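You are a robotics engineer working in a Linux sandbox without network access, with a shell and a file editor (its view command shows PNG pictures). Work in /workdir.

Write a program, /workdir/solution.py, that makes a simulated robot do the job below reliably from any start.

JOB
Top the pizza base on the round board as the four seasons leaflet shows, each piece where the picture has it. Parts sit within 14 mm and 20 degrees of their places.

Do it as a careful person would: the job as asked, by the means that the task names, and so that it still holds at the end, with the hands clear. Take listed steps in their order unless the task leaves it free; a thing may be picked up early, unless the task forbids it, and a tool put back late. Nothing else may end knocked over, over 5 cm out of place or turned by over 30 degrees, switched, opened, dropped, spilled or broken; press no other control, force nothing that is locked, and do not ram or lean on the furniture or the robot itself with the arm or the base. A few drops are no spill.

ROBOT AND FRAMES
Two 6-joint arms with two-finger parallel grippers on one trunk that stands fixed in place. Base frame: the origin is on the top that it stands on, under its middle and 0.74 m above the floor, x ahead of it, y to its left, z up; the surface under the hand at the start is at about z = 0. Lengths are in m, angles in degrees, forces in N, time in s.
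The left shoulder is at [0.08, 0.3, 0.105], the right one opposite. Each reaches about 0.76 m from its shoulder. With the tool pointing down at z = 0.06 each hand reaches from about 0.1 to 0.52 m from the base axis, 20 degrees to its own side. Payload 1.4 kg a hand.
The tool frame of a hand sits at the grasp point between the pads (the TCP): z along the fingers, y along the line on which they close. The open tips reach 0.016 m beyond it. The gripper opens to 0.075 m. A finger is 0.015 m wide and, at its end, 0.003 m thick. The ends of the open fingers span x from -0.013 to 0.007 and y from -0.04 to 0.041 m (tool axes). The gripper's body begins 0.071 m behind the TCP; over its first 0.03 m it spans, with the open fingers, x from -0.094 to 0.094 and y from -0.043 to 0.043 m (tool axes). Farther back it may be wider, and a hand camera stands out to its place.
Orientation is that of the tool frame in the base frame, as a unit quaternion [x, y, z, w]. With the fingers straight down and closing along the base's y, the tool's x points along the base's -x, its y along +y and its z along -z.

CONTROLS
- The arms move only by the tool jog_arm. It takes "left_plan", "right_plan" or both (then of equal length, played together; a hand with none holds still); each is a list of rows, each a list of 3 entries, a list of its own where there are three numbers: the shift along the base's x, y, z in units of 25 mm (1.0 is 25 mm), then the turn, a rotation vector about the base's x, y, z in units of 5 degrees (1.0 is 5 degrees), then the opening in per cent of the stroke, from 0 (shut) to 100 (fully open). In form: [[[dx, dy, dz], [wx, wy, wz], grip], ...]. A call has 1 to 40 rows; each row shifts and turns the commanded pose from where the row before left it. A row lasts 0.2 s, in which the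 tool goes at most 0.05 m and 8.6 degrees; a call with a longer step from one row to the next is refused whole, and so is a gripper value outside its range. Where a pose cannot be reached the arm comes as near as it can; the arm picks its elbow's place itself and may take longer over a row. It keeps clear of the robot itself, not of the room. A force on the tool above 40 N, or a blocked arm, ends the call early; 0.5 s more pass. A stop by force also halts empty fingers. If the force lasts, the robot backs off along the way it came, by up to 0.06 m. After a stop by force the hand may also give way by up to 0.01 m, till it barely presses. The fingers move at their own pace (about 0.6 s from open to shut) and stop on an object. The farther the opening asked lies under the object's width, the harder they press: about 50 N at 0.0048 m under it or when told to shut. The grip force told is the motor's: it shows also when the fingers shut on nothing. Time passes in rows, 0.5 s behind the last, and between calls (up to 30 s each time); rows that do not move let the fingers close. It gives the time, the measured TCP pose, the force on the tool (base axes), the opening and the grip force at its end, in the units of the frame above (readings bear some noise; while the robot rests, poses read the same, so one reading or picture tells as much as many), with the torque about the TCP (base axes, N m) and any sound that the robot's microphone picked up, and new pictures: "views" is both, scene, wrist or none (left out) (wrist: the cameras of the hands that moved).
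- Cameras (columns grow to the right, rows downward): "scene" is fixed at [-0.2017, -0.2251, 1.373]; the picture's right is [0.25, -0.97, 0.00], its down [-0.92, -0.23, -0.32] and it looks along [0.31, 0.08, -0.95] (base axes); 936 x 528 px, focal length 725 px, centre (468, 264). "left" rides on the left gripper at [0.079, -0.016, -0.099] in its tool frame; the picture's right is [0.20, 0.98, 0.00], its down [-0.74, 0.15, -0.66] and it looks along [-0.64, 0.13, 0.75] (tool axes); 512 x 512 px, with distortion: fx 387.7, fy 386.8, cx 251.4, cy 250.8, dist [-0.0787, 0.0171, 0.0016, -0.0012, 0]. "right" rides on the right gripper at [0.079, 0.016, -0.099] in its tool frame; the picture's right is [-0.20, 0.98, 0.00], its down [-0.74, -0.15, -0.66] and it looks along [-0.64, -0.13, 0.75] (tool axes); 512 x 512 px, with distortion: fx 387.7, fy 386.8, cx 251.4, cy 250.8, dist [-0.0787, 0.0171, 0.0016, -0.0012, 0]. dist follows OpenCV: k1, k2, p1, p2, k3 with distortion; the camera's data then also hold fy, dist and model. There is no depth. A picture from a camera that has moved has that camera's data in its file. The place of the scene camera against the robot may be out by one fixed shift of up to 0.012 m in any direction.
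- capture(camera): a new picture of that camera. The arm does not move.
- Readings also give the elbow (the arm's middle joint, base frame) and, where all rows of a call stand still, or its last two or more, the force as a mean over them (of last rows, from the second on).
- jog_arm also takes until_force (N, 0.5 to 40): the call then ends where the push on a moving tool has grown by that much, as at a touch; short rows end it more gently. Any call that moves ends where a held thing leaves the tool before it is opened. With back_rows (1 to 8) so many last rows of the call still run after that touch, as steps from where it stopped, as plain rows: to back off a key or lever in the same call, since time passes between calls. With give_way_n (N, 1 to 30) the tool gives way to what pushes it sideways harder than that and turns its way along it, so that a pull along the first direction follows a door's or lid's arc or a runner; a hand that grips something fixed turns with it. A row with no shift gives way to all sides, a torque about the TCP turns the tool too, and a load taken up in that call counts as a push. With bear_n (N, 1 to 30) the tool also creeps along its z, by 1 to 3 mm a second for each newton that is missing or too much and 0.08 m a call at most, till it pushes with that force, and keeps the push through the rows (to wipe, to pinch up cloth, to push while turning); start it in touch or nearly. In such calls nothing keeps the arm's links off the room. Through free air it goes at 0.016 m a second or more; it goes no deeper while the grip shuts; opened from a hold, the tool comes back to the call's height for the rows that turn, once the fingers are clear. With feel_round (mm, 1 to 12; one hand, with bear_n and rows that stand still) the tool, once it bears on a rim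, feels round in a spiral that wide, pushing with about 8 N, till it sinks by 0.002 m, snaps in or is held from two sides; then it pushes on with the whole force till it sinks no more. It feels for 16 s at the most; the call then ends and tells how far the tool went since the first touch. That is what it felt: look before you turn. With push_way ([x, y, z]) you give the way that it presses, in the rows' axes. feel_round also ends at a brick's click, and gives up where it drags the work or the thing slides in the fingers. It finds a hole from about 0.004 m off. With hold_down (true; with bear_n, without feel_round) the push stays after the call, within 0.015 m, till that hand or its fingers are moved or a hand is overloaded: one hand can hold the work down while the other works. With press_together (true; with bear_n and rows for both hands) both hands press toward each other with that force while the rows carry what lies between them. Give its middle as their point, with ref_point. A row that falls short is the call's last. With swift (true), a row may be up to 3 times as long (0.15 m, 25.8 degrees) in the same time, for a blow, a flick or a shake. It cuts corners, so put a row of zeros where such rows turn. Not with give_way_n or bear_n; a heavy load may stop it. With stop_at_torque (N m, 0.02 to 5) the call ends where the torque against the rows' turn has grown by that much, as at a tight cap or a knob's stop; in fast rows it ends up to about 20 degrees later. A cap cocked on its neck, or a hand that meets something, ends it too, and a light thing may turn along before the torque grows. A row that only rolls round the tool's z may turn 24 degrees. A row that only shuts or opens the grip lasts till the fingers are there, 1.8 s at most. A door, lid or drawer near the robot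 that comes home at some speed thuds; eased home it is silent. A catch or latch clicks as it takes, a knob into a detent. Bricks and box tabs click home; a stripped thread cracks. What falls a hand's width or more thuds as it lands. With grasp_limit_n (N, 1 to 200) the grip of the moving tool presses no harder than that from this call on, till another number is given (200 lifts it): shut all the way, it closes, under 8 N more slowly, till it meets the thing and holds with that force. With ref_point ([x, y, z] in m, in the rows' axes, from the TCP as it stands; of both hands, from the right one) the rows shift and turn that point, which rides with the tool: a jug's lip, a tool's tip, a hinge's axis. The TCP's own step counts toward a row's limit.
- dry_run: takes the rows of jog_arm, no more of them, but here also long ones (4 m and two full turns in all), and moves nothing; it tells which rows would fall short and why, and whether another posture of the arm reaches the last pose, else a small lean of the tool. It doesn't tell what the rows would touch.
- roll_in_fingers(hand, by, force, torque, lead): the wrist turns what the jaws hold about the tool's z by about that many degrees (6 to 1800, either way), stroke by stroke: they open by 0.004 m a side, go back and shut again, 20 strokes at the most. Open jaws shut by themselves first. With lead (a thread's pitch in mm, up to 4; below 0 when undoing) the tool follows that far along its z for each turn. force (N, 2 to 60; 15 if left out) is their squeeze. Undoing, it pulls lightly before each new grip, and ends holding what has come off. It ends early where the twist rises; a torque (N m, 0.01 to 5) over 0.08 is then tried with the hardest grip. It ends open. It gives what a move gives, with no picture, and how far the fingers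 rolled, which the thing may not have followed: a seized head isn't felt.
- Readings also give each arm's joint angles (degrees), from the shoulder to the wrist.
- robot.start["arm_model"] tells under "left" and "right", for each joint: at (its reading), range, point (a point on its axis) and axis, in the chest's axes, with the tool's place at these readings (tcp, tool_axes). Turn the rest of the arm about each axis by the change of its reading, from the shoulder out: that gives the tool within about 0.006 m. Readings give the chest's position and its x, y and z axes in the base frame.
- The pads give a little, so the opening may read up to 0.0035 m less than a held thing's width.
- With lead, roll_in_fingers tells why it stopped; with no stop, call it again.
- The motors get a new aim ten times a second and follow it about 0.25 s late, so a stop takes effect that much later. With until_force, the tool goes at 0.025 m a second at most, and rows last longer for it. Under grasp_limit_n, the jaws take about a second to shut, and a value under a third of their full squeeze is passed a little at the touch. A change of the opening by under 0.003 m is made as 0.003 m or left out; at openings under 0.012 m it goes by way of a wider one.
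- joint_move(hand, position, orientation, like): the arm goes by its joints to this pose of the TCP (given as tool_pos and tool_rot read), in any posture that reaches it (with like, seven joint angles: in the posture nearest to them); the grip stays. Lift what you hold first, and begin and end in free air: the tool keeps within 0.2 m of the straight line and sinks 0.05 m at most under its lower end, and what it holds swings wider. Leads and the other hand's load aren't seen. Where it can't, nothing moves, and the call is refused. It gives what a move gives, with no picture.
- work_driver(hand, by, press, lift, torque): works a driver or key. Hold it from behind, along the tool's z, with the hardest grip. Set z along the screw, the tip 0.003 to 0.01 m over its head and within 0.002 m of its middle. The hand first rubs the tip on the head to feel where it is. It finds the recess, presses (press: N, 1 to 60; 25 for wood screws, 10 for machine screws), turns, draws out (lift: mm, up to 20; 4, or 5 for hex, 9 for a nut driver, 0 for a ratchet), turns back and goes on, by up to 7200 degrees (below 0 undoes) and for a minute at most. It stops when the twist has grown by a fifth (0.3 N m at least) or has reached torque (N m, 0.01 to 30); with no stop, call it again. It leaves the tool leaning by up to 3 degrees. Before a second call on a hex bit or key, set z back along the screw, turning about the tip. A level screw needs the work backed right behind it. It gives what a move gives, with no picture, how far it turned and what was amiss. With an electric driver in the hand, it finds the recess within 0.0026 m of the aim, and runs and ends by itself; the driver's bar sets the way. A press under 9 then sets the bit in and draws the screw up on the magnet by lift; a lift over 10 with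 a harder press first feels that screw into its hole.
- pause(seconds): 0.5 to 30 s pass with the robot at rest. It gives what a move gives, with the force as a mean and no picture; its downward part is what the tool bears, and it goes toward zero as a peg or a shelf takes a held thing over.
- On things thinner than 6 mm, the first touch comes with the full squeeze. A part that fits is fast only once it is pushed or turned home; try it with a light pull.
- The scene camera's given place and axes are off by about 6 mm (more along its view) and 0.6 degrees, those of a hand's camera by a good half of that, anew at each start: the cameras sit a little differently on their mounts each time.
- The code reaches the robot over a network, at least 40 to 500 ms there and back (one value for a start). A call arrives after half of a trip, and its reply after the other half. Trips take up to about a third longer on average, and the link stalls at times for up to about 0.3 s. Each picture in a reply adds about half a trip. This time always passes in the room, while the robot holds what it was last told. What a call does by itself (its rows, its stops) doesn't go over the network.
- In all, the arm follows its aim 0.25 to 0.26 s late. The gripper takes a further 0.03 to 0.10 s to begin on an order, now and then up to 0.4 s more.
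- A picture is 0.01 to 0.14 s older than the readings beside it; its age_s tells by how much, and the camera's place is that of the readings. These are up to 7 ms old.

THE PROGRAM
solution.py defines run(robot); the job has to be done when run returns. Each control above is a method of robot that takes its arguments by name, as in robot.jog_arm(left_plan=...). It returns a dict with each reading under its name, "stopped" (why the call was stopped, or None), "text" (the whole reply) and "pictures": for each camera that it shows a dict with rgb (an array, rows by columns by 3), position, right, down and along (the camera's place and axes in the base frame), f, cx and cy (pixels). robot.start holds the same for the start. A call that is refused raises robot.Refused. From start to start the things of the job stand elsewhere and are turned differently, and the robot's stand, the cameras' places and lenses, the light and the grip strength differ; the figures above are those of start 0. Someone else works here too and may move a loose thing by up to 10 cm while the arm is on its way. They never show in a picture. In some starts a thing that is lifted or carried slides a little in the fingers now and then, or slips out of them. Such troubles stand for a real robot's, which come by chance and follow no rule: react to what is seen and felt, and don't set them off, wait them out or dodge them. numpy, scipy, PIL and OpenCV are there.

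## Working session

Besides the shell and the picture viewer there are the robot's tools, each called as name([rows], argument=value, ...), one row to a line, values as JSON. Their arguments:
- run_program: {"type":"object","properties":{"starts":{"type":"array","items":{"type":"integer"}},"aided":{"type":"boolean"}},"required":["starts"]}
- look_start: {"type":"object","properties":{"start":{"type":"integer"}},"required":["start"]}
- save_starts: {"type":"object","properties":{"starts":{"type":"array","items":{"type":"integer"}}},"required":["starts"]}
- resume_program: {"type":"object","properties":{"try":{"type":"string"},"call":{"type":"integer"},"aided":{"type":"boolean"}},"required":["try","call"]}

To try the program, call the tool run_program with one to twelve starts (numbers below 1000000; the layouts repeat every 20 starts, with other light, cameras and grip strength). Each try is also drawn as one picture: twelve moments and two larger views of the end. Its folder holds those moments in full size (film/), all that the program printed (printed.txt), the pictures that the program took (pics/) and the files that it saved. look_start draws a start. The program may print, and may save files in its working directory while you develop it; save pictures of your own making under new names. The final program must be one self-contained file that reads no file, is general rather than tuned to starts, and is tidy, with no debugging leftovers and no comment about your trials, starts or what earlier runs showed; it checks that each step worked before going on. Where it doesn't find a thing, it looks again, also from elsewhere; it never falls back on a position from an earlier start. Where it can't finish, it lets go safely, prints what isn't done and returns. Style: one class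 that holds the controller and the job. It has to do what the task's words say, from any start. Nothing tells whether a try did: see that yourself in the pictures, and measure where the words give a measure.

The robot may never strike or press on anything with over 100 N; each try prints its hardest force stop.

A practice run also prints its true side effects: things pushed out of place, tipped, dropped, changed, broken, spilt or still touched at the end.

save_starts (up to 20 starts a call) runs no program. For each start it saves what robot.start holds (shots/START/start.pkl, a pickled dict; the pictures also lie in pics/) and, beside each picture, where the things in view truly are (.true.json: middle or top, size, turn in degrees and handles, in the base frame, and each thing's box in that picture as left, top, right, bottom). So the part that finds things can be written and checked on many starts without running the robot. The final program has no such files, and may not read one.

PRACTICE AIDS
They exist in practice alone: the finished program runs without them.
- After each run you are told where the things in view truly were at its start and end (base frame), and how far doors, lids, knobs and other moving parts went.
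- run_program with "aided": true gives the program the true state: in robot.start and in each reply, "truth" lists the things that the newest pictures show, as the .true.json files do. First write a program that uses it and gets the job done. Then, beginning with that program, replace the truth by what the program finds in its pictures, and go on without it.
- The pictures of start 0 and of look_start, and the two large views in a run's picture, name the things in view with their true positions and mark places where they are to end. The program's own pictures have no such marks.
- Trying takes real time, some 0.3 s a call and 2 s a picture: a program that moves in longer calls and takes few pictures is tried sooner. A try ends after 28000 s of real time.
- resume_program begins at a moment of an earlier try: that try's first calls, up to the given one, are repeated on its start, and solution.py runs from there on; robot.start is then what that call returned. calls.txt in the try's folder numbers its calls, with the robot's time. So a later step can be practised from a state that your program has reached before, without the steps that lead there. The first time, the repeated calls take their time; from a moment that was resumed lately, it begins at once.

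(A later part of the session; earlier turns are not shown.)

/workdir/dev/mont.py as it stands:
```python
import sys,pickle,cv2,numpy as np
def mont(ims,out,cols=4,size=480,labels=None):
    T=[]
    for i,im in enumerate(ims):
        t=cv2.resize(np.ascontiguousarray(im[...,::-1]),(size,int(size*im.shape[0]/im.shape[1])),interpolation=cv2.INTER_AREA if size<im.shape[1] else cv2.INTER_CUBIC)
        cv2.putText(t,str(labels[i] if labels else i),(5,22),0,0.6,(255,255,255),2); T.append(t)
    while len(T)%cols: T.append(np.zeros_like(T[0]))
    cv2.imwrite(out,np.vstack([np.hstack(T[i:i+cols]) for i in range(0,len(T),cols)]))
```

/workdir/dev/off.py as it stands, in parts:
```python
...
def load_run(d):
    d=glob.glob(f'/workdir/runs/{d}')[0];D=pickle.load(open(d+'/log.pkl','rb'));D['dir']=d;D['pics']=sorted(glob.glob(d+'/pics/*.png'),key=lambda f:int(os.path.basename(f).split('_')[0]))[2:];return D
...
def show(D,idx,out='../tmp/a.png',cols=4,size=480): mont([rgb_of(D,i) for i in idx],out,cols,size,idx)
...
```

```bash
cd /workdir && cat dev/tail.py dev/off.py dev/build.sh dev/rec.py; ls runs
```

```text
# ---- dev only
import sys, time, traceback
sys.path.insert(0,'/workdir/dev')
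from rec import Rec
np.set_printoptions(linewidth=200,suppress=True,precision=1)
class Dev(PizzaTopper):
    def truth(s): return [t for t in s.robot.log[-1][2].get('truth',[])]
    def calibrate(s):
        t=time.process_time();super().calibrate();say=s.robot.say;s.mid0=s.middle.copy()
        say('cal',s.middle*1e3,len(s.sauce.places),'cpu',round(time.process_time()-t),{k:len(s.of_kind(k)) for k in RECIPE})
        for h in HANDS:
            x=s.arms[h].error;E=[]
            for p in s.pieces:
                for t in s.robot.start.get('truth',[]):
                    if distance(np.array(t['centre']),p.spot)<.025 and (p.spot[1]>s.middle[1])==(h=='left'): E.append((p.spot[:2]-t['centre'][:2])*1e3)
            say(' ',h,np.degrees(x[OFFSETS]),np.degrees(x[SAG]),x[FOOT]*1e3,x[MOUNT]*1e3,'err',np.mean(E,0) if E else '',np.std(E,0) if E else '')
    def forget(s,p):
        if sys._getframe(1).f_code.co_name=='note_pieces' or not any(a.held for a in s.arms.values()): s.robot.say('  FORGET',p.kind,p.spot[:2]*1e3)
        super().forget(p)
    def search(s,k):
        s.robot.say('  SEARCH',k);r=super().search(k);s.robot.say('  searched',r);return r
    def pick(s,c):
        r=super().pick(c)
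        if not r: s.robot.say('  PICK FAILED',s.gap(c.hand),s.arms[c.hand].held)
        return r
    def lower(s,h,g):
        r=super().lower(h,g)
        if not r: s.robot.say('  LOWER FAILED',(s.stance(h)-g)*1e3)
        return r
    def bring(s,c):
        i=len(s.robot.log);sp=c.piece.spot.copy();super().bring(c)
        w=s.on_base(*c.place) if c.place else c.spot
        n=[p for p in s.pieces if distance(p.spot,w)<0.025]
        s.robot.say(f'[{i}]',c.piece.kind,c.hand,'RELAY' if c.place is None else '',(sp[:2]*1e3).round(),round(c.cost,1),np.degrees([c.tilt,wrap(c.take),wrap(c.put)]).round(),'->',*[f"{p.kind[:4]} {(p.spot-w)[:2]*1e3} {p.score:.2f}" for p in n],*[f"tilt {t['tilt']}" for t in s.truth() if t.get('tilt')])
def run(robot):
    r=Rec(robot);J=Dev(r)
    try: J.run()
    except Exception: r.say(traceback.format_exc())
    r.say('END',J.undone(),J.middle*1e3,round(np.degrees(J.turn),1),len(J.pieces),'cpu',round(time.process_time()))
    r.save(errors={h:J.arms[h].error for h in HANDS},middle=getattr(J,'mid0',J.middle),end=(J.middle,J.turn,[(p.kind,p.spot) for p in J.pieces]))
"""offline helpers"""
import pickle, sys, glob, os
from core import *
from mont import mont
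np.set_printoptions(linewidth=200,suppress=True,precision=2)
NAME={'mozz':'mozzarella','yell':'pepper','toma':'tomato','cour':'courgette','mush':'mushroom','blac':'olive'}
def load_run(d):
    d=glob.glob(f'/workdir/runs/{d}')[0];D=pickle.load(open(d+'/log.pkl','rb'));D['dir']=d;D['pics']=sorted(glob.glob(d+'/pics/*.png'),key=lambda f:int(os.path.basename(f).split('_')[0]))[2:];return D
def rgb_of(D,i): return cv2.imread(D['pics'][D['log'][i][2]['npic']])[...,::-1].copy()
def show(D,idx,out='../tmp/a.png',cols=4,size=480): mont([rgb_of(D,i) for i in idx],out,cols,size,idx)
def caps(D,a=0,b=10**6): return [i for i,(n,k,r) in enumerate(D['log']) if n=='capture' and a<=i<=b]
class Fake:
    def __init__(s,D): s.D=D;s.start=D['log'][0][2];s.i=0
    def capture(s,camera):
        r=dict(s.D['log'][s.i][2]);r['pictures']={camera:dict(r['pictures'][camera],rgb=rgb_of(s.D,s.i))};return r
def job_of(D,cal=True):
    J=PizzaTopper(Fake(D));J.middle=D['middle']
    if cal:
        for h in HANDS: J.arms[h].error=D['errors'][h]
    return J
def view_at(J,i):
    L=J.robot.D['log'];J.robot.i=i;j=i
    while L[j][0]=='capture': j-=1
    J.reading=L[j][2];v=J.picture(L[i][1]['camera']);v.i=i;v.truth=L[i][2].get('truth',[]);v.raw=rgb_of(J.robot.D,i);return v
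cd /workdir/dev && cat core.py tail.py > ../solution.py && python -c "
import sys; sys.path.insert(0,'/workdir'); import solution"
"""dev: records calls"""
import pickle, time, numpy as np
class Rec:
    def __init__(s,robot):
        s.r=robot; s.start=robot.start; s.Refused=robot.Refused; s.log=[('start',{},s.strip(robot.start))]; s.npic=0; s.f=open('dev.txt','w')
    def strip(s,r):
        d=dict(r); d['pictures']={k:{a:b for a,b in p.items() if a!='rgb'} for k,p in r.get('pictures',{}).items()}; return d
    def __getattr__(s,n):
        def call(**k):
            r=getattr(s.r,n)(**k); d=s.strip(r)
            if d['pictures']: s.npic+=1; d['npic']=s.npic
            s.log.append((n,k,d))
            if r.get('stopped'): s.say('STOPPED',r['stopped'])
            return r
        return call
    def say(s,*a): print(len(s.log)-1,*a,file=s.f,flush=True)
    def save(s,**extra): pickle.dump(dict(log=s.log,**extra),open('log.pkl','wb'))
002_start9
003_start13
004_start0
005_start0
005_start13
005_start18
005_start4
006_start0
006_start18
007_start0
008_start0
008_start13
008_start18
008_start4
```

```bash
cd /workdir && cat runs/008_start18/dev.txt; ls runs/008_start18 runs/008_start18/film; cat runs/008_start18/printed.txt; cd dev; python - <<'E'
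from off import *
D=load_run('008_start18')
for i in range(232,292):
    n,k,r=D['log'][i]
    if n=='capture': print(i,n);continue
    h='left' if 'left_plan' in k else 'right'
    print(i,h,len(k[h+'_plan']),round(k[h+'_plan'][0][2]),{a:b for a,b in k.items() if 'plan' not in a},r['t'],np.array(r[h+'_tool_pos'])*1e3,r[h+'_finger_gap'],r[h+'_gripper_force'],r[h+'_force'],r.get('sound',''))
E
```

```text
60 cal [393.  48.] 694 cpu 29 {'mozzarella': 1, 'pepper': 4, 'tomato': 3, 'courgette': 3, 'mushroom': 3, 'olive': 4}
60   right [-0.3  0.  -0.1 -0.  -0.1  0.4] [-0.   1.2 -0.4  0.8 -0.1  0. ] [ -0.5   0.8  -4.8  -4.  -13.3   0. ] [-2.7  0.2 -4.6  0.6 -0.7 -1.2] err [ 0.7 -1.5] [0.6 0.5]
60   left [-0.4 -0.1  1.  -1.2 -1.4 -0.7] [-0.   1.3 -0.6  1.  -0.2  0. ] [  0.5  -0.8  -2.3   3.9 -19.3  -0. ] [ 0.6 -1.5 -0.2 -3.2 -4.  -1.5] err [ 2.4 -2.1] [0.5 0.5]
75 [61] mozzarella right  [ 263. -286.] 0.7 [10.  4. 46.] -> mozz [ 0.8 -0.7] 1.19
93 [76] pepper left  [314. 456.] 2.1 [10. 91. -0.] -> pepp [ 4.4 -0.5] 1.15
108 [94] pepper left  [259. 455.] 2.2 [ 10.  91. -90.] -> pepp [0.3 1.1] 1.10
123 [109] pepper left  [260. 339.] 2.5 [ 0. 91.  0.] -> pepp [-0.6  0.5] 1.16
138 [124] pepper left  [315. 339.] 3.2 [  0.  91. -90.] -> pepp [ 0.4 -0.9] 1.14
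154 [139] tomato left  [474. 473.] 0.5 [  5.  23. -44.] -> toma [0.3 0.5] 1.08
169 [155] tomato left  [475. 398.] 1.8 [10. 13. 19.] -> toma [-0.4 -0.3] 1.10
184 [170] tomato left  [476. 323.] 2.5 [ 5.  3. 52.] -> toma [ 0.2 -0.6] 1.12
203 [185] courgette right  [ 450. -266.] 1.1 [10.  5. 54.] -> cour [ 0.5 -0.5] 1.13
220 [204] courgette right  [ 458. -341.] 3.9 [ 20.  -6. -10.] -> cour [-3.7  0.8] 1.16
236 [221] courgette right  [ 443. -194.] 2.2 [ 5. 16. 94.] -> cour [ 0.3 -1.1] 1.09
253 [237] mushroom left  [395. 398.] 1.0 [  5.  16. -36.] -> mush [-1.6  0.5] 1.08
269 [254] mushroom left  [394. 474.] 0.6 [  0.  28. -26.] -> mush [-1.2  0.7] 1.20
286 [270] mushroom left  [396. 323.] 0.7 [  0.   4. -59.] -> mush [-0.2  1. ] 1.22
303 [287] olive right  [ 355. -306.] 0.8 [ 5. -1. 46.] -> oliv [ 0.1 -1.7] 1.04
318 [304] olive right  [ 361. -363.] 0.7 [  0. -12.  81.] -> oliv [ 0.8 -0.8] 1.05
334 [319] olive right  [ 350. -248.] 1.0 [ 5. 10. 57.] -> oliv [ 0.1 -1.6] 1.05
349 [335] olive right  [ 343. -190.] 1.3 [ 5. 21. 47.] -> oliv [ 0.4 -0.9] 1.03
359 END [] [393.1  48.7] 0.1 19 cpu 56
runs/008_start18:
calls.txt
dev.txt
film
film.png
log.pkl
pics
printed.txt
solution.py

runs/008_start18/film:
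00_0s.png
01_29s.png
02_54s.png
03_106s.png
04_134s.png
05_173s.png
06_214s.png
07_270s.png
08_335s.png
09_416s.png
10_518s.png
11_630s.png
The pizza is topped.
232 right 5 0 {'until_force': 8.0} 412.8 [438.4 -46.   42.6] 0.0304 6.2 [1.3, 1.9, 0.8] 
233 right 3 0 {'until_force': 8.0} 414.1 [438.6 -45.6  39.7] 0.0304 5.7 [3.4, 2.9, 2.3] 
234 right 3 53 {'grasp_limit_n': 3.0} 415.9 [438.8 -45.9  39.6] 0.0403 0.1 [1.0, 0.8, -0.1] 
235 right 6 53 {} 417.8 [439.3 -45.8  77.4] 0.0403 0.0 [-2.7, -3.1, -1.3] 
236 capture
237 right 18 53 {} 423.1 [ 255.2 -350.8  121.4] 0.0403 0.0 [1.0, 1.1, 0.5] 
238 left 8 63 {} 425.3 [389.6 399.4  73.5] 0.0474 0.1 [-3.3, -0.5, -0.2] 
239 capture
240 left 4 63 {'until_force': 8.0} 427.6 [389.7 399.5  53.2] 0.0474 0.0 [0.4, 0.9, 1.2] 
241 left 5 63 {'until_force': 8.0} 429.8 [390.6 399.4  26.7] 0.0474 0.1 [-1.1, -0.2, 0.6] 
242 left 3 63 {'until_force': 8.0} 431.0 [389.6 398.8  22.7] 0.0474 0.0 [1.5, 0.2, 0.3] 
243 left 3 63 {'until_force': 8.0} 432.3 [391.4 400.7  24.3] 0.0474 0.0 [-2.7, -1.2, 0.5] 
244 left 3 0 {'grasp_limit_n': 3.0} 435.1 [391.3 400.5  24.4] 0.0274 3.9 [0.3, -1.0, -0.3] 
245 left 7 0 {} 437.1 [391.2 400.1  71.5] 0.0275 6.1 [-0.1, -0.6, -0.9] 
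246 left 13 0 {} 440.4 [348.5  96.   76.4] 0.0275 6.5 [0.3, 0.2, 0.7] 
247 capture
248 left 3 0 {'until_force': 8.0} 442.1 [346.7  95.6  67.5] 0.0275 6.6 [-0.8, 0.9, 1.0] 
249 left 5 0 {'until_force': 8.0} 444.1 [347.5  94.7  43.2] 0.0275 6.4 [-1.2, 0.7, -0.4] 
250 left 3 0 {'until_force': 8.0} 445.3 [347.5  94.   39. ] 0.0275 5.7 [-0.2, 0.0, 1.6] 
251 left 3 57 {'grasp_limit_n': 3.0} 446.7 [347.2  94.6  37.4] 0.0425 0.1 [-0.3, 2.3, -0.7] 
252 left 6 57 {} 448.6 [348.1  94.3  73.2] 0.0425 0.1 [0.7, 0.5, -1.7] 
253 capture
254 left 16 63 {} 453.4 [391.1 475.   75.3] 0.0475 0.1 [-2.1, -0.6, -0.8] 
255 capture
256 left 4 63 {'until_force': 8.0} 455.8 [388.8 472.4  52.3] 0.0475 0.1 [0.3, 0.7, 0.7] 
257 left 5 63 {'until_force': 8.0} 457.8 [390.7 473.7  28.6] 0.0475 0.0 [-0.1, -0.1, 0.5] 
258 left 3 63 {'until_force': 8.0} 459.0 [390.2 472.5  21.7] 0.0475 0.0 [2.4, 1.4, -0.3] 
259 left 3 63 {'until_force': 8.0} 460.2 [391.6 473.   24.4] 0.0475 0.1 [-1.4, -1.4, 1.2] 
260 left 3 0 {'grasp_limit_n': 3.0} 462.4 [391.3 473.2  24.7] 0.0319 2.5 [2.5, 1.3, 0.6] 
261 left 7 0 {} 464.5 [391.1 472.1  72.1] 0.0319 3.0 [-0.2, 0.7, -1.0] 
262 left 17 0 {} 468.5 [298.1  98.4  75.2] 0.0319 2.7 [0.1, -1.7, -0.2] 
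263 capture
264 left 3 0 {'until_force': 8.0} 470.2 [298.5  96.2  69.1] 0.0319 3.4 [-0.8, -0.5, 0.4] 
265 left 5 0 {'until_force': 8.0} 472.2 [297.7  97.   42.9] 0.0319 2.1 [0.2, -0.1, 0.9] 
266 left 3 0 {'until_force': 8.0} 473.6 [297.9  96.8  38.9] 0.0319 2.6 [0.7, -0.6, 0.3] 
267 left 3 57 {'grasp_limit_n': 3.0} 475.0 [297.6  96.7  38.5] 0.0419 0.0 [-1.1, 1.0, -0.2] 
268 left 6 57 {} 476.8 [298.8  96.5  73.9] 0.0419 0.0 [0.2, -0.3, -1.3] 
269 capture
270 left 11 63 {} 480.5 [391.3 326.   73.1] 0.0469 0.1 [1.6, -0.1, 0.8] 
271 capture
272 left 4 63 {'until_force': 8.0} 482.9 [392.1 324.8  53.9] 0.0469 0.0 [-0.2, 1.0, 1.3] 
273 left 5 63 {'until_force': 8.0} 484.9 [390.5 324.4  27.7] 0.0469 0.2 [-2.7, -0.6, -0.2] 
274 left 3 63 {'until_force': 8.0} 486.1 [392.3 324.4  24.9] 0.0469 0.1 [-1.5, 0.2, 1.3] 
275 left 3 63 {'until_force': 8.0} 487.4 [391.3 324.7  22.7] 0.0469 0.0 [1.4, 0.7, 0.3] 
276 left 3 63 {'until_force': 8.0} 488.6 [392.5 324.7  23.8] 0.0469 0.1 [-0.8, 0.8, -1.2] 
277 left 3 0 {'grasp_limit_n': 3.0} 490.9 [392.8 325.5  24. ] 0.0314 3.6 [0.8, 0.1, 0.9] 
278 left 7 0 {} 492.9 [392.6 325.2  71.9] 0.0314 2.9 [0.0, -0.8, -1.1] 
279 left 11 0 {} 495.7 [345.3 145.5  75.4] 0.0314 3.4 [1.5, -0.8, -0.4] 
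280 capture
281 left 3 0 {'until_force': 8.0} 497.4 [344.5 145.5  68. ] 0.0314 3.1 [1.0, -1.5, 1.0] 
282 left 5 0 {'until_force': 8.0} 499.5 [345.6 144.5  43. ] 0.0314 3.6 [0.3, 0.5, -0.7] 
283 left 3 0 {'until_force': 8.0} 500.7 [345.5 145.5  39. ] 0.0314 2.8 [0.3, 0.2, 1.3] 
284 left 3 57 {'grasp_limit_n': 3.0} 502.2 [344.9 146.7  37.6] 0.0424 0.0 [1.8, -0.5, 0.2] 
285 left 6 57 {} 504.0 [346.3 145.6  75.2] 0.0424 0.0 [-0.3, 0.8, -0.8] 
286 capture
287 left 12 57 {} 508.3 [252.2 355.2 123.2] 0.0424 0.1 [1.7, 0.2, 0.7] 
288 right 7 46 {} 510.4 [ 348.8 -305.    73.2] 0.0334 0.1 [-2.4, 0.3, -0.1] 
289 capture
290 right 4 46 {'until_force': 8.0} 512.6 [ 353.1 -305.6   55.1] 0.0334 0.0 [-1.0, 0.3, 0.6] 
291 right 5 46 {'until_force': 8.0} 514.6 [ 351.6 -305.8   29.2] 0.0334 0.0 [-0.5, 0.3, 0.6] 
```

```bash
cd /workdir/dev; python - <<'E'
from off import *
for run in ['007_start0','008_start0','008_start13','008_start18','008_start4']:
    D=load_run(run);L=D['log'];print(run)
    out=[]
    for i,(n,k,r) in enumerate(L):
        if n=='jog_arm' and 'grasp_limit_n' in k:
            h='left' if 'left_plan' in k else 'right'
            if k[h+'_plan'][0][2]==0:
                F=[];j=i
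                while j<len(L) and (L[j][0]=='capture' or (h+'_plan' in L[j][1] and L[j][1][h+'_plan'][0][2]==0)):
                    if L[j][0]!='capture':F.append(L[j][2][h+'_gripper_force'])
                    j+=1
                out.append(f"{h[0]}{r[h+'_finger_gap']*1e3:.1f}/{F[0]}/{np.mean(F[1:]):.1f}({r['t']-L[i-1][2]['t']:.1f})")
    print(' '.join(out))
D=load_run('008_start18');show(D,[239,247,253,255,263,269,271,280,286],cols=3,size=480)
print(D['log'][244][2]['text'])
E
```

```text
007_start0Traceback (most recent call last):
  File "<stdin>", line 13, in <module>
KeyError: 't'
```

```bash
cd /workdir/dev; python - <<'E'
from off import *
for run in ['008_start0','008_start13','008_start18','008_start4']:
    D=load_run(run);L=D['log'];print(run)
    out=[]
    for i,(n,k,r) in enumerate(L):
        if n=='jog_arm' and 'grasp_limit_n' in k:
            h='left' if 'left_plan' in k else 'right'
            if k[h+'_plan'][0][2]==0:
                F=[];j=i
                while j<len(L) and (L[j][0]=='capture' or (h+'_plan' in L[j][1] and L[j][1][h+'_plan'][0][2]==0)):
                    if L[j][0]!='capture':F.append(L[j][2][h+'_gripper_force'])
                    j+=1
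                out.append(f"{h[0]}{r[h+'_finger_gap']*1e3:.1f}/{F[0]}/{np.mean(F[1:]):.1f}({r['t']-L[i-1][2].get('t',0):.1f})")
    print(' '.join(out))
D=load_run('008_start18');show(D,[239,247,253,255,263,269,271,280,286],cols=3,size=480)
print(D['log'][244][2]['text'])
E
```

```text
008_start0
r34.8/4.5/4.1(2.2) r12.4/6.3/6.4(2.2) r12.4/6.2/6.4(2.2) l12.7/4.6/5.3(2.2) l12.7/4.8/5.2(2.1) l31.3/2.7/3.0(2.1) l29.7/6.3/6.6(2.8) r31.3/3.1/3.1(2.2) l30.5/3.2/3.0(2.2) r30.8/3.7/3.7(2.2) r30.2/5.7/6.6(2.2) r31.1/2.0/2.3(2.2) l30.0/6.4/6.2(2.2) l30.0/7.0/6.1(2.8) l31.9/3.3/2.9(2.2) r20.5/2.2/1.9(2.0) r20.0/2.8/2.4(2.2) r20.0/4.8/4.7(2.4) r19.7/4.1/3.8(2.2)
008_start13
r34.8/5.2/5.1(2.2) r12.3/6.5/6.7(2.5) r12.3/6.5/6.0(2.2) l12.5/7.4/6.9(2.2) l12.5/6.0/6.0(2.1) l30.6/4.9/5.3(2.2) l30.8/1.7/1.9(2.2) l29.6/7.0/6.9(2.7) r30.9/3.9/3.5(2.2) r30.2/6.8/6.7(2.2) r30.3/6.4/6.3(2.2) r30.3/6.1/5.8(2.1) l28.1/5.0/6.3(2.7) l31.9/2.1/2.2(2.2) l32.1/2.1/2.1(2.1) r19.6/6.9/6.9(2.7) r20.2/2.8/3.3(2.2) r19.4/7.6/6.8(2.2) r19.4/6.2/6.0(2.2)
008_start18
r35.0/6.4/6.4(2.2) l12.5/6.0/6.6(2.2) l12.5/6.9/7.0(2.8) l12.5/6.5/6.2(2.2) l12.5/6.5/6.1(2.2) l30.4/5.3/5.3(2.2) l30.0/6.3/7.0(2.9) l31.4/1.9/2.2(2.1) r30.8/5.0/6.8(2.2) r30.4/5.6/5.4(2.3) r30.4/6.1/5.8(2.3) l27.4/3.9/6.3(2.8) l31.9/2.5/2.8(2.2) l31.4/3.6/3.2(2.3) r19.6/8.2/6.8(2.3) r19.9/2.6/2.6(2.2) r19.8/5.1/5.4(2.2) r19.6/4.7/5.0(2.2)
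008_start4
r34.8/4.5/4.1(2.2) l12.6/5.9/5.7(2.2) l12.6/5.1/5.5(2.3) l12.6/5.2/5.5(2.2) l12.6/5.4/5.4(2.3) l30.0/7.0/6.8(2.2) l30.7/4.7/4.0(2.2) l30.7/5.2/5.2(2.3) r30.0/6.9/7.1(2.2) r30.3/6.5/6.6(2.3) r30.7/5.5/5.9(2.2) l28.9/19.3/6.0(2.7) l29.2/6.2/6.0(2.9) l31.8/2.7/2.7(2.2) r20.4/3.5/2.6(2.2) r19.6/5.2/5.7(2.7) r20.0/7.2/5.9(2.2) r20.0/6.1/6.1(2.6)
t: 435.1
left_tool_pos: [0.3913, 0.4005, 0.0244]
left_tool_rot: [-0.146, 0.989, 0.019, 0.032]
left_force: [0.3, -1.0, -0.3]
left_mean force: [-0.18, 0.09, -0.02]
left_torque: [0.05, -0.03, 0.0]
left_finger_gap: 0.0274
left_gripper_force: 3.9
left_joint angles: [-16.2, 25.5, 0.0, 95.9, 54.8, 91.6, 0.5]
left_elbow: [0.188, 0.337, 0.343]
right_tool_pos: [0.255, -0.3508, 0.1213]
right_tool_rot: [0.118, 0.99, -0.011, 0.08]
right_force: [0.8, -0.9, 0.5]
right_mean force: [0.31, 0.29, -0.12]
right_torque: [-0.02, -0.01, -0.01]
right_finger_gap: 0.0403
right_gripper_force: 0.1
right_joint angles: [-14.4, -14.5, 0.0, 117.1, 68.1, 90.0, -0.8]
right_elbow: [0.0148, -0.2881, 0.361]
left joints allow a turn about the tool's z of: [120.0, -120.0]
chest position: [0.0001, -0.0002, 0.105]
chest axes: [[1.0, 0.0, 0.0], [0.0, 1.0, 0.0], [0.0, 0.0, 1.0]]
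```

View /workdir/tmp/a.png

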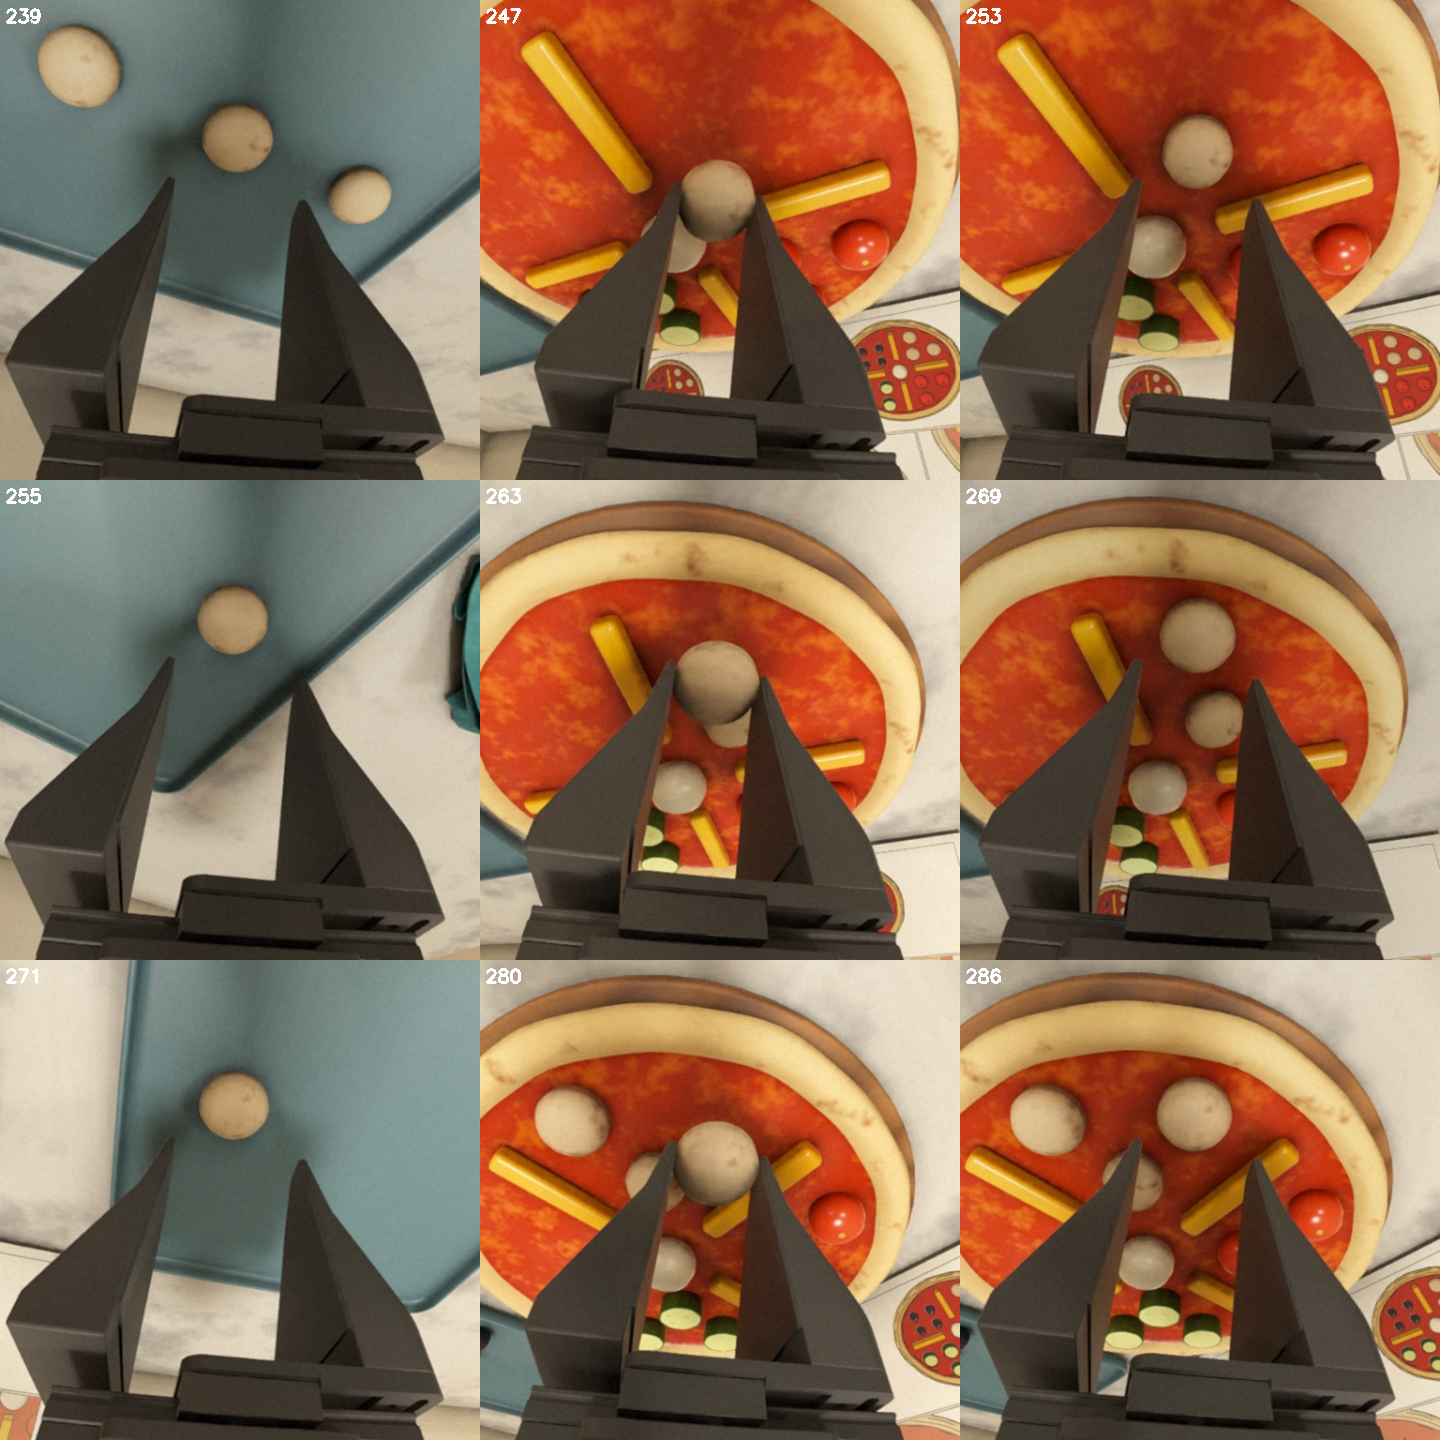

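```bash
cd /workdir; sed -n 240,247p runs/008_start18/calls.txt | cut -c1-200; cat > solution.py <<'E'
def run(robot):
    Z=[[0,0,0],[0,0,0]]
    def go(seq,**k):
        r=robot.jog_arm(left_plan=[Z+[100*g/75] for g in seq],**k)
        a=(r['t'],r['left_finger_gap'],r['left_gripper_force'])
        r=robot.pause(seconds=0.5)
        print(seq,k,a,(r['left_finger_gap'],r['left_gripper_force']))
    for lim in (3,200):
        for g in (34,33,32.5,32,31.5,31,30.5):
            go([42,42],grasp_limit_n=lim)
            go([g,g,g],grasp_limit_n=lim)
    go([42,42]); go([33,33]); go([32,32]); go([31,31]); go([30.5,30.5]); go([35,31,31]); go([42,42]); go([33,33])
E
```

```text
240 427.6 s jog_arm
241 429.8 s jog_arm
242 431.0 s jog_arm
243 432.3 s jog_arm
244 435.1 s jog_arm
245 437.1 s jog_arm
246 440.4 s jog_arm
247 440.5 s capture
```

resume_program(try="008_start18", call=243)

```text
start 18: the program ran to its end; ended at 524 s after 72 calls; force stops 0; side effects: none; picture: runs/009_start18/film.png
truly, at the start (base frame, m): mozzarella ball middle [0.261, -0.285, 0.017], turned -84.0 degrees; yellow pepper strip middle [0.257, 0.457, 0.01], turned -89.0 degrees; yellow pepper strip middle [0.258, 0.341, 0.01], turned -89.0 degrees; yellow pepper strip middle [0.312, 0.457, 0.01], turned -89.0 degrees; yellow pepper strip middle [0.313, 0.341, 0.01], turned -89.0 degrees; tomato half middle [0.472, 0.476, 0.014], turned -89.0 degrees; tomato half middle [0.472, 0.401, 0.014], turned -89.0 degrees; tomato half middle [0.473, 0.326, 0.014], turned -89.0 degrees; courgette round middle [0.442, -0.19, 0.012], turned -84.0 degrees; courgette round middle [0.45, -0.265, 0.012], turned -84.0 degrees; courgette round middle [0.458, -0.339, 0.012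], turned -84.0 degrees; mushroom cap middle [0.392, 0.475, 0.013], turned -89.0 degrees; mushroom cap middle [0.392, 0.4, 0.013], turned -89.0 degrees; mushroom cap middle [0.393, 0.325, 0.013], turned -89.0 degrees; black olive middle [0.342, -0.189, 0.015], turned -84.0 degrees; black olive middle [0.348, -0.246, 0.015], turned -84.0 degrees
truly, at the end (base frame, m): mozzarella ball middle [0.391, 0.048, 0.031], turned -42.0 degrees; yellow pepper strip middle [0.392, -0.025, 0.024], turned 90.0 degrees; yellow pepper strip middle [0.315, 0.05, 0.024], turned -180.0 degrees; yellow pepper strip middle [0.468, 0.05, 0.024], turned 180.0 degrees; yellow pepper strip middle [0.391, 0.125, 0.024], turned 90.0 degrees; tomato half middle [0.433, 0.093, 0.028], turned -157.0 degrees; tomato half middle [0.485, 0.097, 0.028], turned -83.0 degrees; tomato half middle [0.438, 0.143, 0.028], turned -40.0 degrees; courgette round middle [0.438, -0.043, 0.026], turned -6.0 degrees; courgette round middle [0.435, 0.007, 0.026], turned -35.0 degrees; courgette round middle [0.483, 0.003, 0.026], turned -86.0 degrees; mushroom cap middle [0.392, 0.475, 0.013], turned -89.0 degrees; mushroom cap middle [0.392, 0.401, 0.013], turned -89.0 degrees; mushroom cap middle [0.393, 0.325, 0.013], turned -89.0 degrees; black olive middle [0.342, -0.189, 0.015], turned -84.0 degrees; black olive middle [0.348, -0.246, 0.015], turned -84.0 degrees
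[42, 42] {'grasp_limit_n': 3} (433.5, 0.0404, 0.0) (0.0404, 0.0)
[34, 34, 34] {'grasp_limit_n': 3} (436.1, 0.0334, 0.1) (0.0334, 0.0)
[42, 42] {'grasp_limit_n': 3} (438.5, 0.0424, 0.0) (0.0424, 0.1)
[33, 33, 33] {'grasp_limit_n': 3} (441.0, 0.0334, 0.2) (0.0334, 0.1)
[42, 42] {'grasp_limit_n': 3} (443.4, 0.0422, 0.1) (0.0422, 0.1)
[32.5, 32.5, 32.5] {'grasp_limit_n': 3} (446.1, 0.0324, 0.0) (0.0324, 0.4)
[42, 42] {'grasp_limit_n': 3} (448.4, 0.0424, 0.1) (0.0424, 0.0)
[32, 32, 32] {'grasp_limit_n': 3} (451.2, 0.0324, 0.1) (0.0324, 0.6)
[42, 42] {'grasp_limit_n': 3} (453.6, 0.0424, 0.0) (0.0424, 0.0)
[31.5, 31.5, 31.5] {'grasp_limit_n': 3} (456.3, 0.0304, 5.2) (0.0304, 5.5)
[42, 42] {'grasp_limit_n': 3} (458.6, 0.0422, 0.1) (0.0422, 0.0)
[31, 31, 31] {'grasp_limit_n': 3} (461.8, 0.0304, 5.5) (0.0304, 5.3)
[42, 42] {'grasp_limit_n': 3} (464.3, 0.0422, 0.0) (0.0422, 0.1)
[30.5, 30.5, 30.5] {'grasp_limit_n': 3} (467.4, 0.0302, 5.3) (0.0302, 5.4)
[42, 42] {'grasp_limit_n': 200} (469.6, 0.0422, 0.0) (0.0422, 0.0)
[34, 34, 34] {'grasp_limit_n': 200} (472.1, 0.0342, 0.0) (0.0342, 0.1)
[42, 42] {'grasp_limit_n': 200} (474.3, 0.0422, 0.0) (0.0422, 0.1)
[33, 33, 33] {'grasp_limit_n': 200} (476.8, 0.0332, 0.2) (0.0332, 0.1)
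[42, 42] {'grasp_limit_n': 200} (479.0, 0.0422, 0.1) (0.0422, 0.1)
[32.5, 32.5, 32.5] {'grasp_limit_n': 200} (481.5, 0.0323, 0.5) (0.0323, 0.2)
[42, 42] {'grasp_limit_n': 200} (484.0, 0.0422, 0.0) (0.0422, 0.0)
[32, 32, 32] {'grasp_limit_n': 200} (491.1, 0.0323, 0.5) (0.0323, 0.4)
[42, 42] {'grasp_limit_n': 200} (493.5, 0.0422, 0.0) (0.0422, 0.1)
[31.5, 31.5, 31.5] {'grasp_limit_n': 200} (496.0, 0.0316, 1.9) (0.0316, 1.8)
[42, 42] {'grasp_limit_n': 200} (498.4, 0.0416, 0.1) (0.0416, 0.1)
[31, 31, 31] {'grasp_limit_n': 200} (500.6, 0.0311, 3.2) (0.0311, 2.8)
[42, 42] {'grasp_limit_n': 200} (503.0, 0.0421, 0.0) (0.0421, 0.1)
[30.5, 30.5, 30.5] {'grasp_limit_n': 200} (505.3, 0.0307, 3.6) (0.0307, 4.0)
[42, 42] {} (507.7, 0.0418, 0.0) (0.0418, 0.1)
[33, 33] {} (510.0, 0.0328, 0.0) (0.0328, 0.0)
[32, 32] {} (512.2, 0.0328, 0.0) (0.0328, 0.0)
[31, 31] {} (514.3, 0.0328, 0.1) (0.0328, 0.1)
[30.5, 30.5] {} (516.5, 0.0305, 4.5) (0.0305, 4.7)
[35, 31, 31] {} (518.8, 0.0311, 2.5) (0.0311, 2.8)
[42, 42] {} (521.1, 0.0421, 0.1) (0.0421, 0.0)
[33, 33] {} (523.3, 0.0331, 0.1) (0.0331, 0.1)
```

```bash
cd /workdir; cat > solution.py <<'E'
def run(robot):
    Z=[[0,0,0],[0,0,0]]
    def go(seq,**k):
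        r=robot.jog_arm(left_plan=[Z+[100*g/75] for g in seq],**k)
        return (round(r['left_finger_gap']*1e3,1),r['left_gripper_force'])
    for lim in (8,15,200):
        out=[]
        for o in (47,46,45,44,43,42,36,35):
            a=go([o,o,o],grasp_limit_n=lim)
            out.append((o,a[0],go([31.5,31.5,31.5],grasp_limit_n=lim)))
        print(lim,out)
E
```

```text
(no output)
```

resume_program(try="008_start18", call=243)

```text
start 18: the program ran to its end; ended at 505 s after 48 calls; force stops 0; side effects: seasons mushroom broken; picture: runs/010_start18/film.png
truly, at the start (base frame, m): mozzarella ball middle [0.261, -0.285, 0.017], turned -84.0 degrees; yellow pepper strip middle [0.257, 0.457, 0.01], turned -89.0 degrees; yellow pepper strip middle [0.258, 0.341, 0.01], turned -89.0 degrees; yellow pepper strip middle [0.312, 0.457, 0.01], turned -89.0 degrees; yellow pepper strip middle [0.313, 0.341, 0.01], turned -89.0 degrees; tomato half middle [0.472, 0.476, 0.014], turned -89.0 degrees; tomato half middle [0.472, 0.401, 0.014], turned -89.0 degrees; tomato half middle [0.473, 0.326, 0.014], turned -89.0 degrees; courgette round middle [0.442, -0.19, 0.012], turned -84.0 degrees; courgette round middle [0.45, -0.265, 0.012], turned -84.0 degrees; courgette round middle [0.458, -0.339, 0.012], turned -84.0 degrees; mushroom cap middle [0.392, 0.475, 0.013], turned -89.0 degrees; mushroom cap middle [0.392, 0.4, 0.013], turned -89.0 degrees; mushroom cap middle [0.393, 0.325, 0.013], turned -89.0 degrees; black olive middle [0.342, -0.189, 0.015], turned -84.0 degrees; black olive middle [0.348, -0.246, 0.015], turned -84.0 degrees
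truly, at the end (base frame, m): mozzarella ball middle [0.391, 0.048, 0.031], turned -42.0 degrees; yellow pepper strip middle [0.392, -0.025, 0.024], turned 90.0 degrees; yellow pepper strip middle [0.315, 0.05, 0.024], turned -180.0 degrees; yellow pepper strip middle [0.468, 0.05, 0.024], turned 180.0 degrees; yellow pepper strip middle [0.391, 0.125, 0.024], turned 90.0 degrees; tomato half middle [0.485, 0.097, 0.028], turned -83.0 degrees; tomato half middle [0.438, 0.143, 0.028], turned -40.0 degrees; courgette round middle [0.438, -0.043, 0.026], turned -6.0 degrees; courgette round middle [0.435, 0.007, 0.026], turned -35.0 degrees; courgette round middle [0.483, 0.003, 0.026], turned -86.0 degrees; mushroom cap middle [0.392, 0.475, 0.013], turned -89.0 degrees; mushroom cap middle [0.392, 0.401, 0.013], turned -89.0 degrees; mushroom cap middle [0.393, 0.325, 0.013], turned -89.0 degrees; black olive middle [0.342, -0.189, 0.015], turned -84.0 degrees; black olive middle [0.348, -0.246, 0.015], turned -84.0 degrees; black olive middle [0.354, -0.304, 0.015], turned -84.0 degrees
8 [(47, 47.4, (31.7, 1.7)), (46, 45.7, (32.8, 0.0)), (45, 44.8, (31.8, 0.6)), (44, 43.8, (31.2, 1.8)), (43, 43.2, (33.2, 0.1)), (42, 42.2, (30.2, 5.3)), (36, 36.2, (33.2, 0.1)), (35, 33.2, (33.2, 0.1))]
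15 [(47, 47.2, (30.2, 5.2)), (46, 46.2, (31.6, 1.9)), (45, 44.6, (32.6, 0.1)), (44, 43.6, (31.7, 1.3)), (43, 42.7, (31.1, 2.3)), (42, 42.1, (33.1, 0.0)), (36, 36.1, (33.1, 0.1)), (35, 36.1, (33.1, 0.1))]
200 [(47, 47.0, (31.4, 1.9)), (46, 46.4, (31.7, 1.3)), (45, 44.8, (31.3, 0.0)), (44, 44.3, (31.3, 0.0)), (43, 43.3, (31.3, 0.1)), (42, 42.2, (31.3, 0.0)), (36, 36.2, (31.3, 0.2)), (35, 35.3, (31.3, 0.1))]
```

```bash
cd /workdir; cat > solution.py <<'E'
def run(robot):
    Z=[[0,0,0],[0,0,0]]
    def go(seq,**k):
        r=robot.jog_arm(left_plan=[Z+[100*g/75] for g in seq],**k)
        return f"{r['left_finger_gap']*1e3:.1f}/{r['left_gripper_force']}"
    for o in (34.5,35.5,37,39,42,45):
        out=[]
        for _ in range(14):
            a=go([o,o,o],grasp_limit_n=200)
            out.append(go([31,31,31]))
        print(o,*out)
E
```

```text
(no output)
```

resume_program(try="008_start18", call=243)

```text
start 18: the program ran to its end; ended at 665 s after 168 calls; force stops 0; side effects: seasons mushroom broken; picture: runs/011_start18/film.png
truly, at the start (base frame, m): mozzarella ball middle [0.261, -0.285, 0.017], turned -84.0 degrees; yellow pepper strip middle [0.257, 0.457, 0.01], turned -89.0 degrees; yellow pepper strip middle [0.258, 0.341, 0.01], turned -89.0 degrees; yellow pepper strip middle [0.312, 0.457, 0.01], turned -89.0 degrees; yellow pepper strip middle [0.313, 0.341, 0.01], turned -89.0 degrees; tomato half middle [0.472, 0.476, 0.014], turned -89.0 degrees; tomato half middle [0.472, 0.401, 0.014], turned -89.0 degrees; tomato half middle [0.473, 0.326, 0.014], turned -89.0 degrees; courgette round middle [0.442, -0.19, 0.012], turned -84.0 degrees; courgette round middle [0.45, -0.265, 0.012], turned -84.0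 degrees; courgette round middle [0.458, -0.339, 0.012], turned -84.0 degrees; mushroom cap middle [0.392, 0.475, 0.013], turned -89.0 degrees; mushroom cap middle [0.392, 0.4, 0.013], turned -89.0 degrees; mushroom cap middle [0.393, 0.325, 0.013], turned -89.0 degrees; black olive middle [0.342, -0.189, 0.015], turned -84.0 degrees; black olive middle [0.348, -0.246, 0.015], turned -84.0 degrees
truly, at the end (base frame, m): mozzarella ball middle [0.391, 0.048, 0.031], turned -42.0 degrees; yellow pepper strip middle [0.392, -0.025, 0.024], turned 90.0 degrees; yellow pepper strip middle [0.315, 0.05, 0.024], turned -180.0 degrees; yellow pepper strip middle [0.468, 0.05, 0.024], turned 180.0 degrees; yellow pepper strip middle [0.391, 0.125, 0.024], turned 90.0 degrees; tomato half middle [0.485, 0.097, 0.028], turned -83.0 degrees; tomato half middle [0.438, 0.143, 0.028], turned -40.0 degrees; courgette round middle [0.438, -0.043, 0.026], turned -6.0 degrees; courgette round middle [0.435, 0.007, 0.026], turned -35.0 degrees; courgette round middle [0.483, 0.003, 0.026], turned -86.0 degrees; mushroom cap middle [0.392, 0.475, 0.013], turned -89.0 degrees; mushroom cap middle [0.393, 0.401, 0.013], turned -90.0 degrees; mushroom cap middle [0.393, 0.325, 0.013], turned -89.0 degrees; black olive middle [0.342, -0.189, 0.015], turned -84.0 degrees; black olive middle [0.348, -0.246, 0.015], turned -84.0 degrees; black olive middle [0.354, -0.304, 0.015], turned -84.0 degrees
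34.5 30.0/6.6 31.3/2.0 30.0/6.7 31.3/1.8 30.0/6.9 31.3/2.7 30.0/5.9 31.4/2.1 30.1/6.5 31.4/2.2 30.0/7.3 31.4/2.5 30.0/6.5 31.3/2.7
35.5 30.1/6.5 31.4/2.1 30.0/6.4 31.4/1.8 30.1/6.0 31.4/1.9 30.0/6.6 31.4/2.3 30.1/7.1 31.0/0.0 31.0/0.0 31.0/0.0 31.0/0.0 31.0/0.1
37 31.0/0.1 31.0/0.0 31.0/0.0 31.0/0.1 31.0/0.1 31.0/0.1 31.0/0.0 31.0/0.0 31.0/0.0 31.0/0.0 31.0/0.1 31.0/0.0 31.0/0.0 31.0/0.0
39 31.0/0.1 31.0/0.0 31.0/0.1 31.0/0.1 31.0/0.2 31.0/0.1 31.0/0.1 31.0/0.1 31.0/0.1 31.0/0.0 31.0/0.1 31.0/0.1 31.0/0.1 31.0/0.1
42 31.0/0.0 31.0/0.0 31.0/0.1 31.0/0.1 31.0/0.1 31.0/0.1 31.0/0.0 31.0/0.1 31.0/0.0 31.0/0.1 31.0/0.0 31.0/0.0 31.0/0.1 31.0/0.0
45 31.0/0.0 31.0/0.0 31.0/0.2 31.0/0.1 31.0/0.0 31.0/0.0 31.0/0.1 31.0/0.0 31.0/0.0 31.0/0.1 31.0/0.1 31.0/0.1 31.0/0.2 31.0/0.1
```

```bash
cd /workdir; cat > solution.py <<'E'
def run(robot):
    Z=[[0,0,0],[0,0,0]]
    t=[robot.start['t']]
    def go(seq,**k):
        r=robot.jog_arm(left_plan=[Z+[100*g/75] for g in seq],**k)
        dt=r['t']-t[0];t[0]=r['t']
        return f"{r['left_finger_gap']*1e3:.1f}/{r['left_gripper_force']}({dt:.1f})"
    for o,c,n in ((35.5,31.5,3),(35.5,31.5,1),(37.5,31.5,1),(39.5,31.5,1),(41.5,31.5,1),(41.5,31.5,3)):
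        out=[]
        for _ in range(6):
            out.append(go([o]*n,grasp_limit_n=200))
            out.append(go([c]*n)+' |')
        print(o,c,n,*out)
    out=[]
    for g in (60,56.3,52.9,49.2,45.6,42.1,45.8,49.4,52.7,56.6,54.6,52.4,50.2,52.2,54.5,70,55.5,42.3,60.7,40.2):
        out.append(f'{g}:'+go([g]))
    print(*out)
E
```

```text
(no output)
```

resume_program(try="008_start18", call=243)

```text
start 18: the program ran to its end; ended at 534 s after 92 calls; force stops 0; side effects: seasons mushroom broken; picture: runs/012_start18/film.png
truly, at the start (base frame, m): mozzarella ball middle [0.261, -0.285, 0.017], turned -84.0 degrees; yellow pepper strip middle [0.257, 0.457, 0.01], turned -89.0 degrees; yellow pepper strip middle [0.258, 0.341, 0.01], turned -89.0 degrees; yellow pepper strip middle [0.312, 0.457, 0.01], turned -89.0 degrees; yellow pepper strip middle [0.313, 0.341, 0.01], turned -89.0 degrees; tomato half middle [0.472, 0.476, 0.014], turned -89.0 degrees; tomato half middle [0.472, 0.401, 0.014], turned -89.0 degrees; tomato half middle [0.473, 0.326, 0.014], turned -89.0 degrees; courgette round middle [0.442, -0.19, 0.012], turned -84.0 degrees; courgette round middle [0.45, -0.265, 0.012], turned -84.0 degrees; courgette round middle [0.458, -0.339, 0.012], turned -84.0 degrees; mushroom cap middle [0.392, 0.475, 0.013], turned -89.0 degrees; mushroom cap middle [0.392, 0.4, 0.013], turned -89.0 degrees; mushroom cap middle [0.393, 0.325, 0.013], turned -89.0 degrees; black olive middle [0.342, -0.189, 0.015], turned -84.0 degrees; black olive middle [0.348, -0.246, 0.015], turned -84.0 degrees
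truly, at the end (base frame, m): mozzarella ball middle [0.391, 0.048, 0.031], turned -42.0 degrees; yellow pepper strip middle [0.392, -0.025, 0.024], turned 90.0 degrees; yellow pepper strip middle [0.315, 0.05, 0.024], turned -180.0 degrees; yellow pepper strip middle [0.468, 0.05, 0.024], turned 180.0 degrees; yellow pepper strip middle [0.391, 0.125, 0.024], turned 90.0 degrees; tomato half middle [0.485, 0.097, 0.028], turned -83.0 degrees; tomato half middle [0.438, 0.143, 0.028], turned -40.0 degrees; courgette round middle [0.438, -0.043, 0.026], turned -6.0 degrees; courgette round middle [0.435, 0.007, 0.026], turned -35.0 degrees; courgette round middle [0.483, 0.003, 0.026], turned -86.0 degrees; mushroom cap middle [0.392, 0.475, 0.013], turned -89.0 degrees; mushroom cap middle [0.393, 0.401, 0.013], turned -89.0 degrees; mushroom cap middle [0.393, 0.325, 0.013], turned -89.0 degrees; black olive middle [0.342, -0.189, 0.015], turned -84.0 degrees; black olive middle [0.348, -0.246, 0.015], turned -84.0 degrees; black olive middle [0.354, -0.304, 0.015], turned -84.0 degrees
35.5 31.5 3 35.4/0.0(1.4) 31.7/1.4(1.3) | 35.8/0.1(1.2) 31.3/0.0(1.6) | 35.3/0.0(1.5) 31.3/0.0(1.2) | 35.3/0.0(1.2) 31.3/0.1(1.2) | 35.3/0.1(1.5) 31.3/0.1(1.2) | 35.3/0.0(1.4) 31.3/0.1(1.2) |
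35.5 31.5 1 35.3/0.0(1.1) 31.3/0.1(0.8) | 35.3/0.0(1.0) 31.3/0.0(0.9) | 35.3/0.1(1.0) 31.3/0.1(1.4) | 35.3/0.0(1.0) 31.3/0.0(0.8) | 35.3/0.1(1.0) 31.3/0.1(1.4) | 35.3/0.0(0.8) 31.3/0.0(1.3) |
37.5 31.5 1 37.3/0.0(1.1) 31.3/0.1(1.2) | 37.3/0.1(1.0) 31.3/0.0(1.0) | 37.3/0.1(1.1) 31.3/0.1(1.0) | 37.3/0.1(1.0) 31.3/0.1(1.0) | 37.3/0.0(1.1) 31.3/0.1(0.8) | 37.3/0.0(1.0) 31.3/0.0(0.9) |
39.5 31.5 1 39.4/0.1(0.8) 31.3/0.0(0.8) | 39.4/0.0(1.1) 31.3/0.0(0.9) | 39.4/0.0(0.8) 31.3/0.1(1.0) | 39.4/0.1(1.1) 31.3/0.0(0.8) | 39.4/0.0(1.0) 31.3/0.2(1.1) | 39.4/0.0(0.8) 31.3/0.1(1.0) |
41.5 31.5 1 41.3/0.1(1.0) 31.3/0.1(1.1) | 41.3/0.0(1.0) 31.3/0.1(1.0) | 41.3/0.1(1.0) 31.3/0.0(1.1) | 41.3/0.0(0.8) 31.3/0.1(1.0) | 41.3/0.0(1.1) 31.3/0.0(0.8) | 41.3/0.0(1.0) 31.3/0.0(1.1) |
41.5 31.5 3 41.3/0.0(1.2) 31.3/0.1(1.2) | 41.3/0.1(1.4) 31.3/0.1(1.5) | 41.3/0.0(1.4) 31.3/0.1(1.2) | 41.3/0.1(1.4) 31.3/0.0(1.7) | 41.3/0.1(1.2) 31.3/0.1(1.4) | 41.3/0.0(1.5) 31.3/0.1(1.4) |
60:60.2/0.0(1.0) 56.3:56.3/0.0(0.9) 52.9:53.3/0.1(1.3) 49.2:49.3/0.0(0.8) 45.6:45.4/0.0(1.5) 42.1:42.2/0.1(1.4) 45.8:45.4/0.0(0.8) 49.4:49.3/0.1(1.0) 52.7:52.3/0.1(1.4) 56.6:56.3/0.0(0.8) 54.6:56.3/0.0(0.8) 52.4:52.3/0.1(1.4) 50.2:49.3/0.1(0.8) 52.2:52.3/0.0(1.3) 54.5:55.3/0.0(1.4) 70:70.3/0.0(1.0) 55.5:55.3/0.1(1.0) 42.3:42.2/0.1(1.1) 60.7:60.2/0.1(1.0) 40.2:40.3/0.0(1.0)
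```

```bash
cd /workdir; cat > solution.py <<'E'
def run(robot):
    Z=[[0,0,0],[0,0,0]]
    t=[robot.start['t']]
    def go(seq,**k):
        r=robot.jog_arm(left_plan=[Z+[100*g/75] for g in seq],**k)
        dt=r['t']-t[0];t[0]=r['t']
        return f"{r['left_finger_gap']*1e3:.1f}/{r['left_gripper_force']}({dt:.1f})"
    go([45],grasp_limit_n=200)
    for o,c,n in ((35.5,31.5,1),(45,31.5,1)):
        out=[]
        for _ in range(20):
            out.append(go([o]*n)[:4])
            out.append(go([c]*n))
            out.append(go([c]*4)[:8]+' |')
        print(o,c,n,*out)
E
```

```text
(no output)
```

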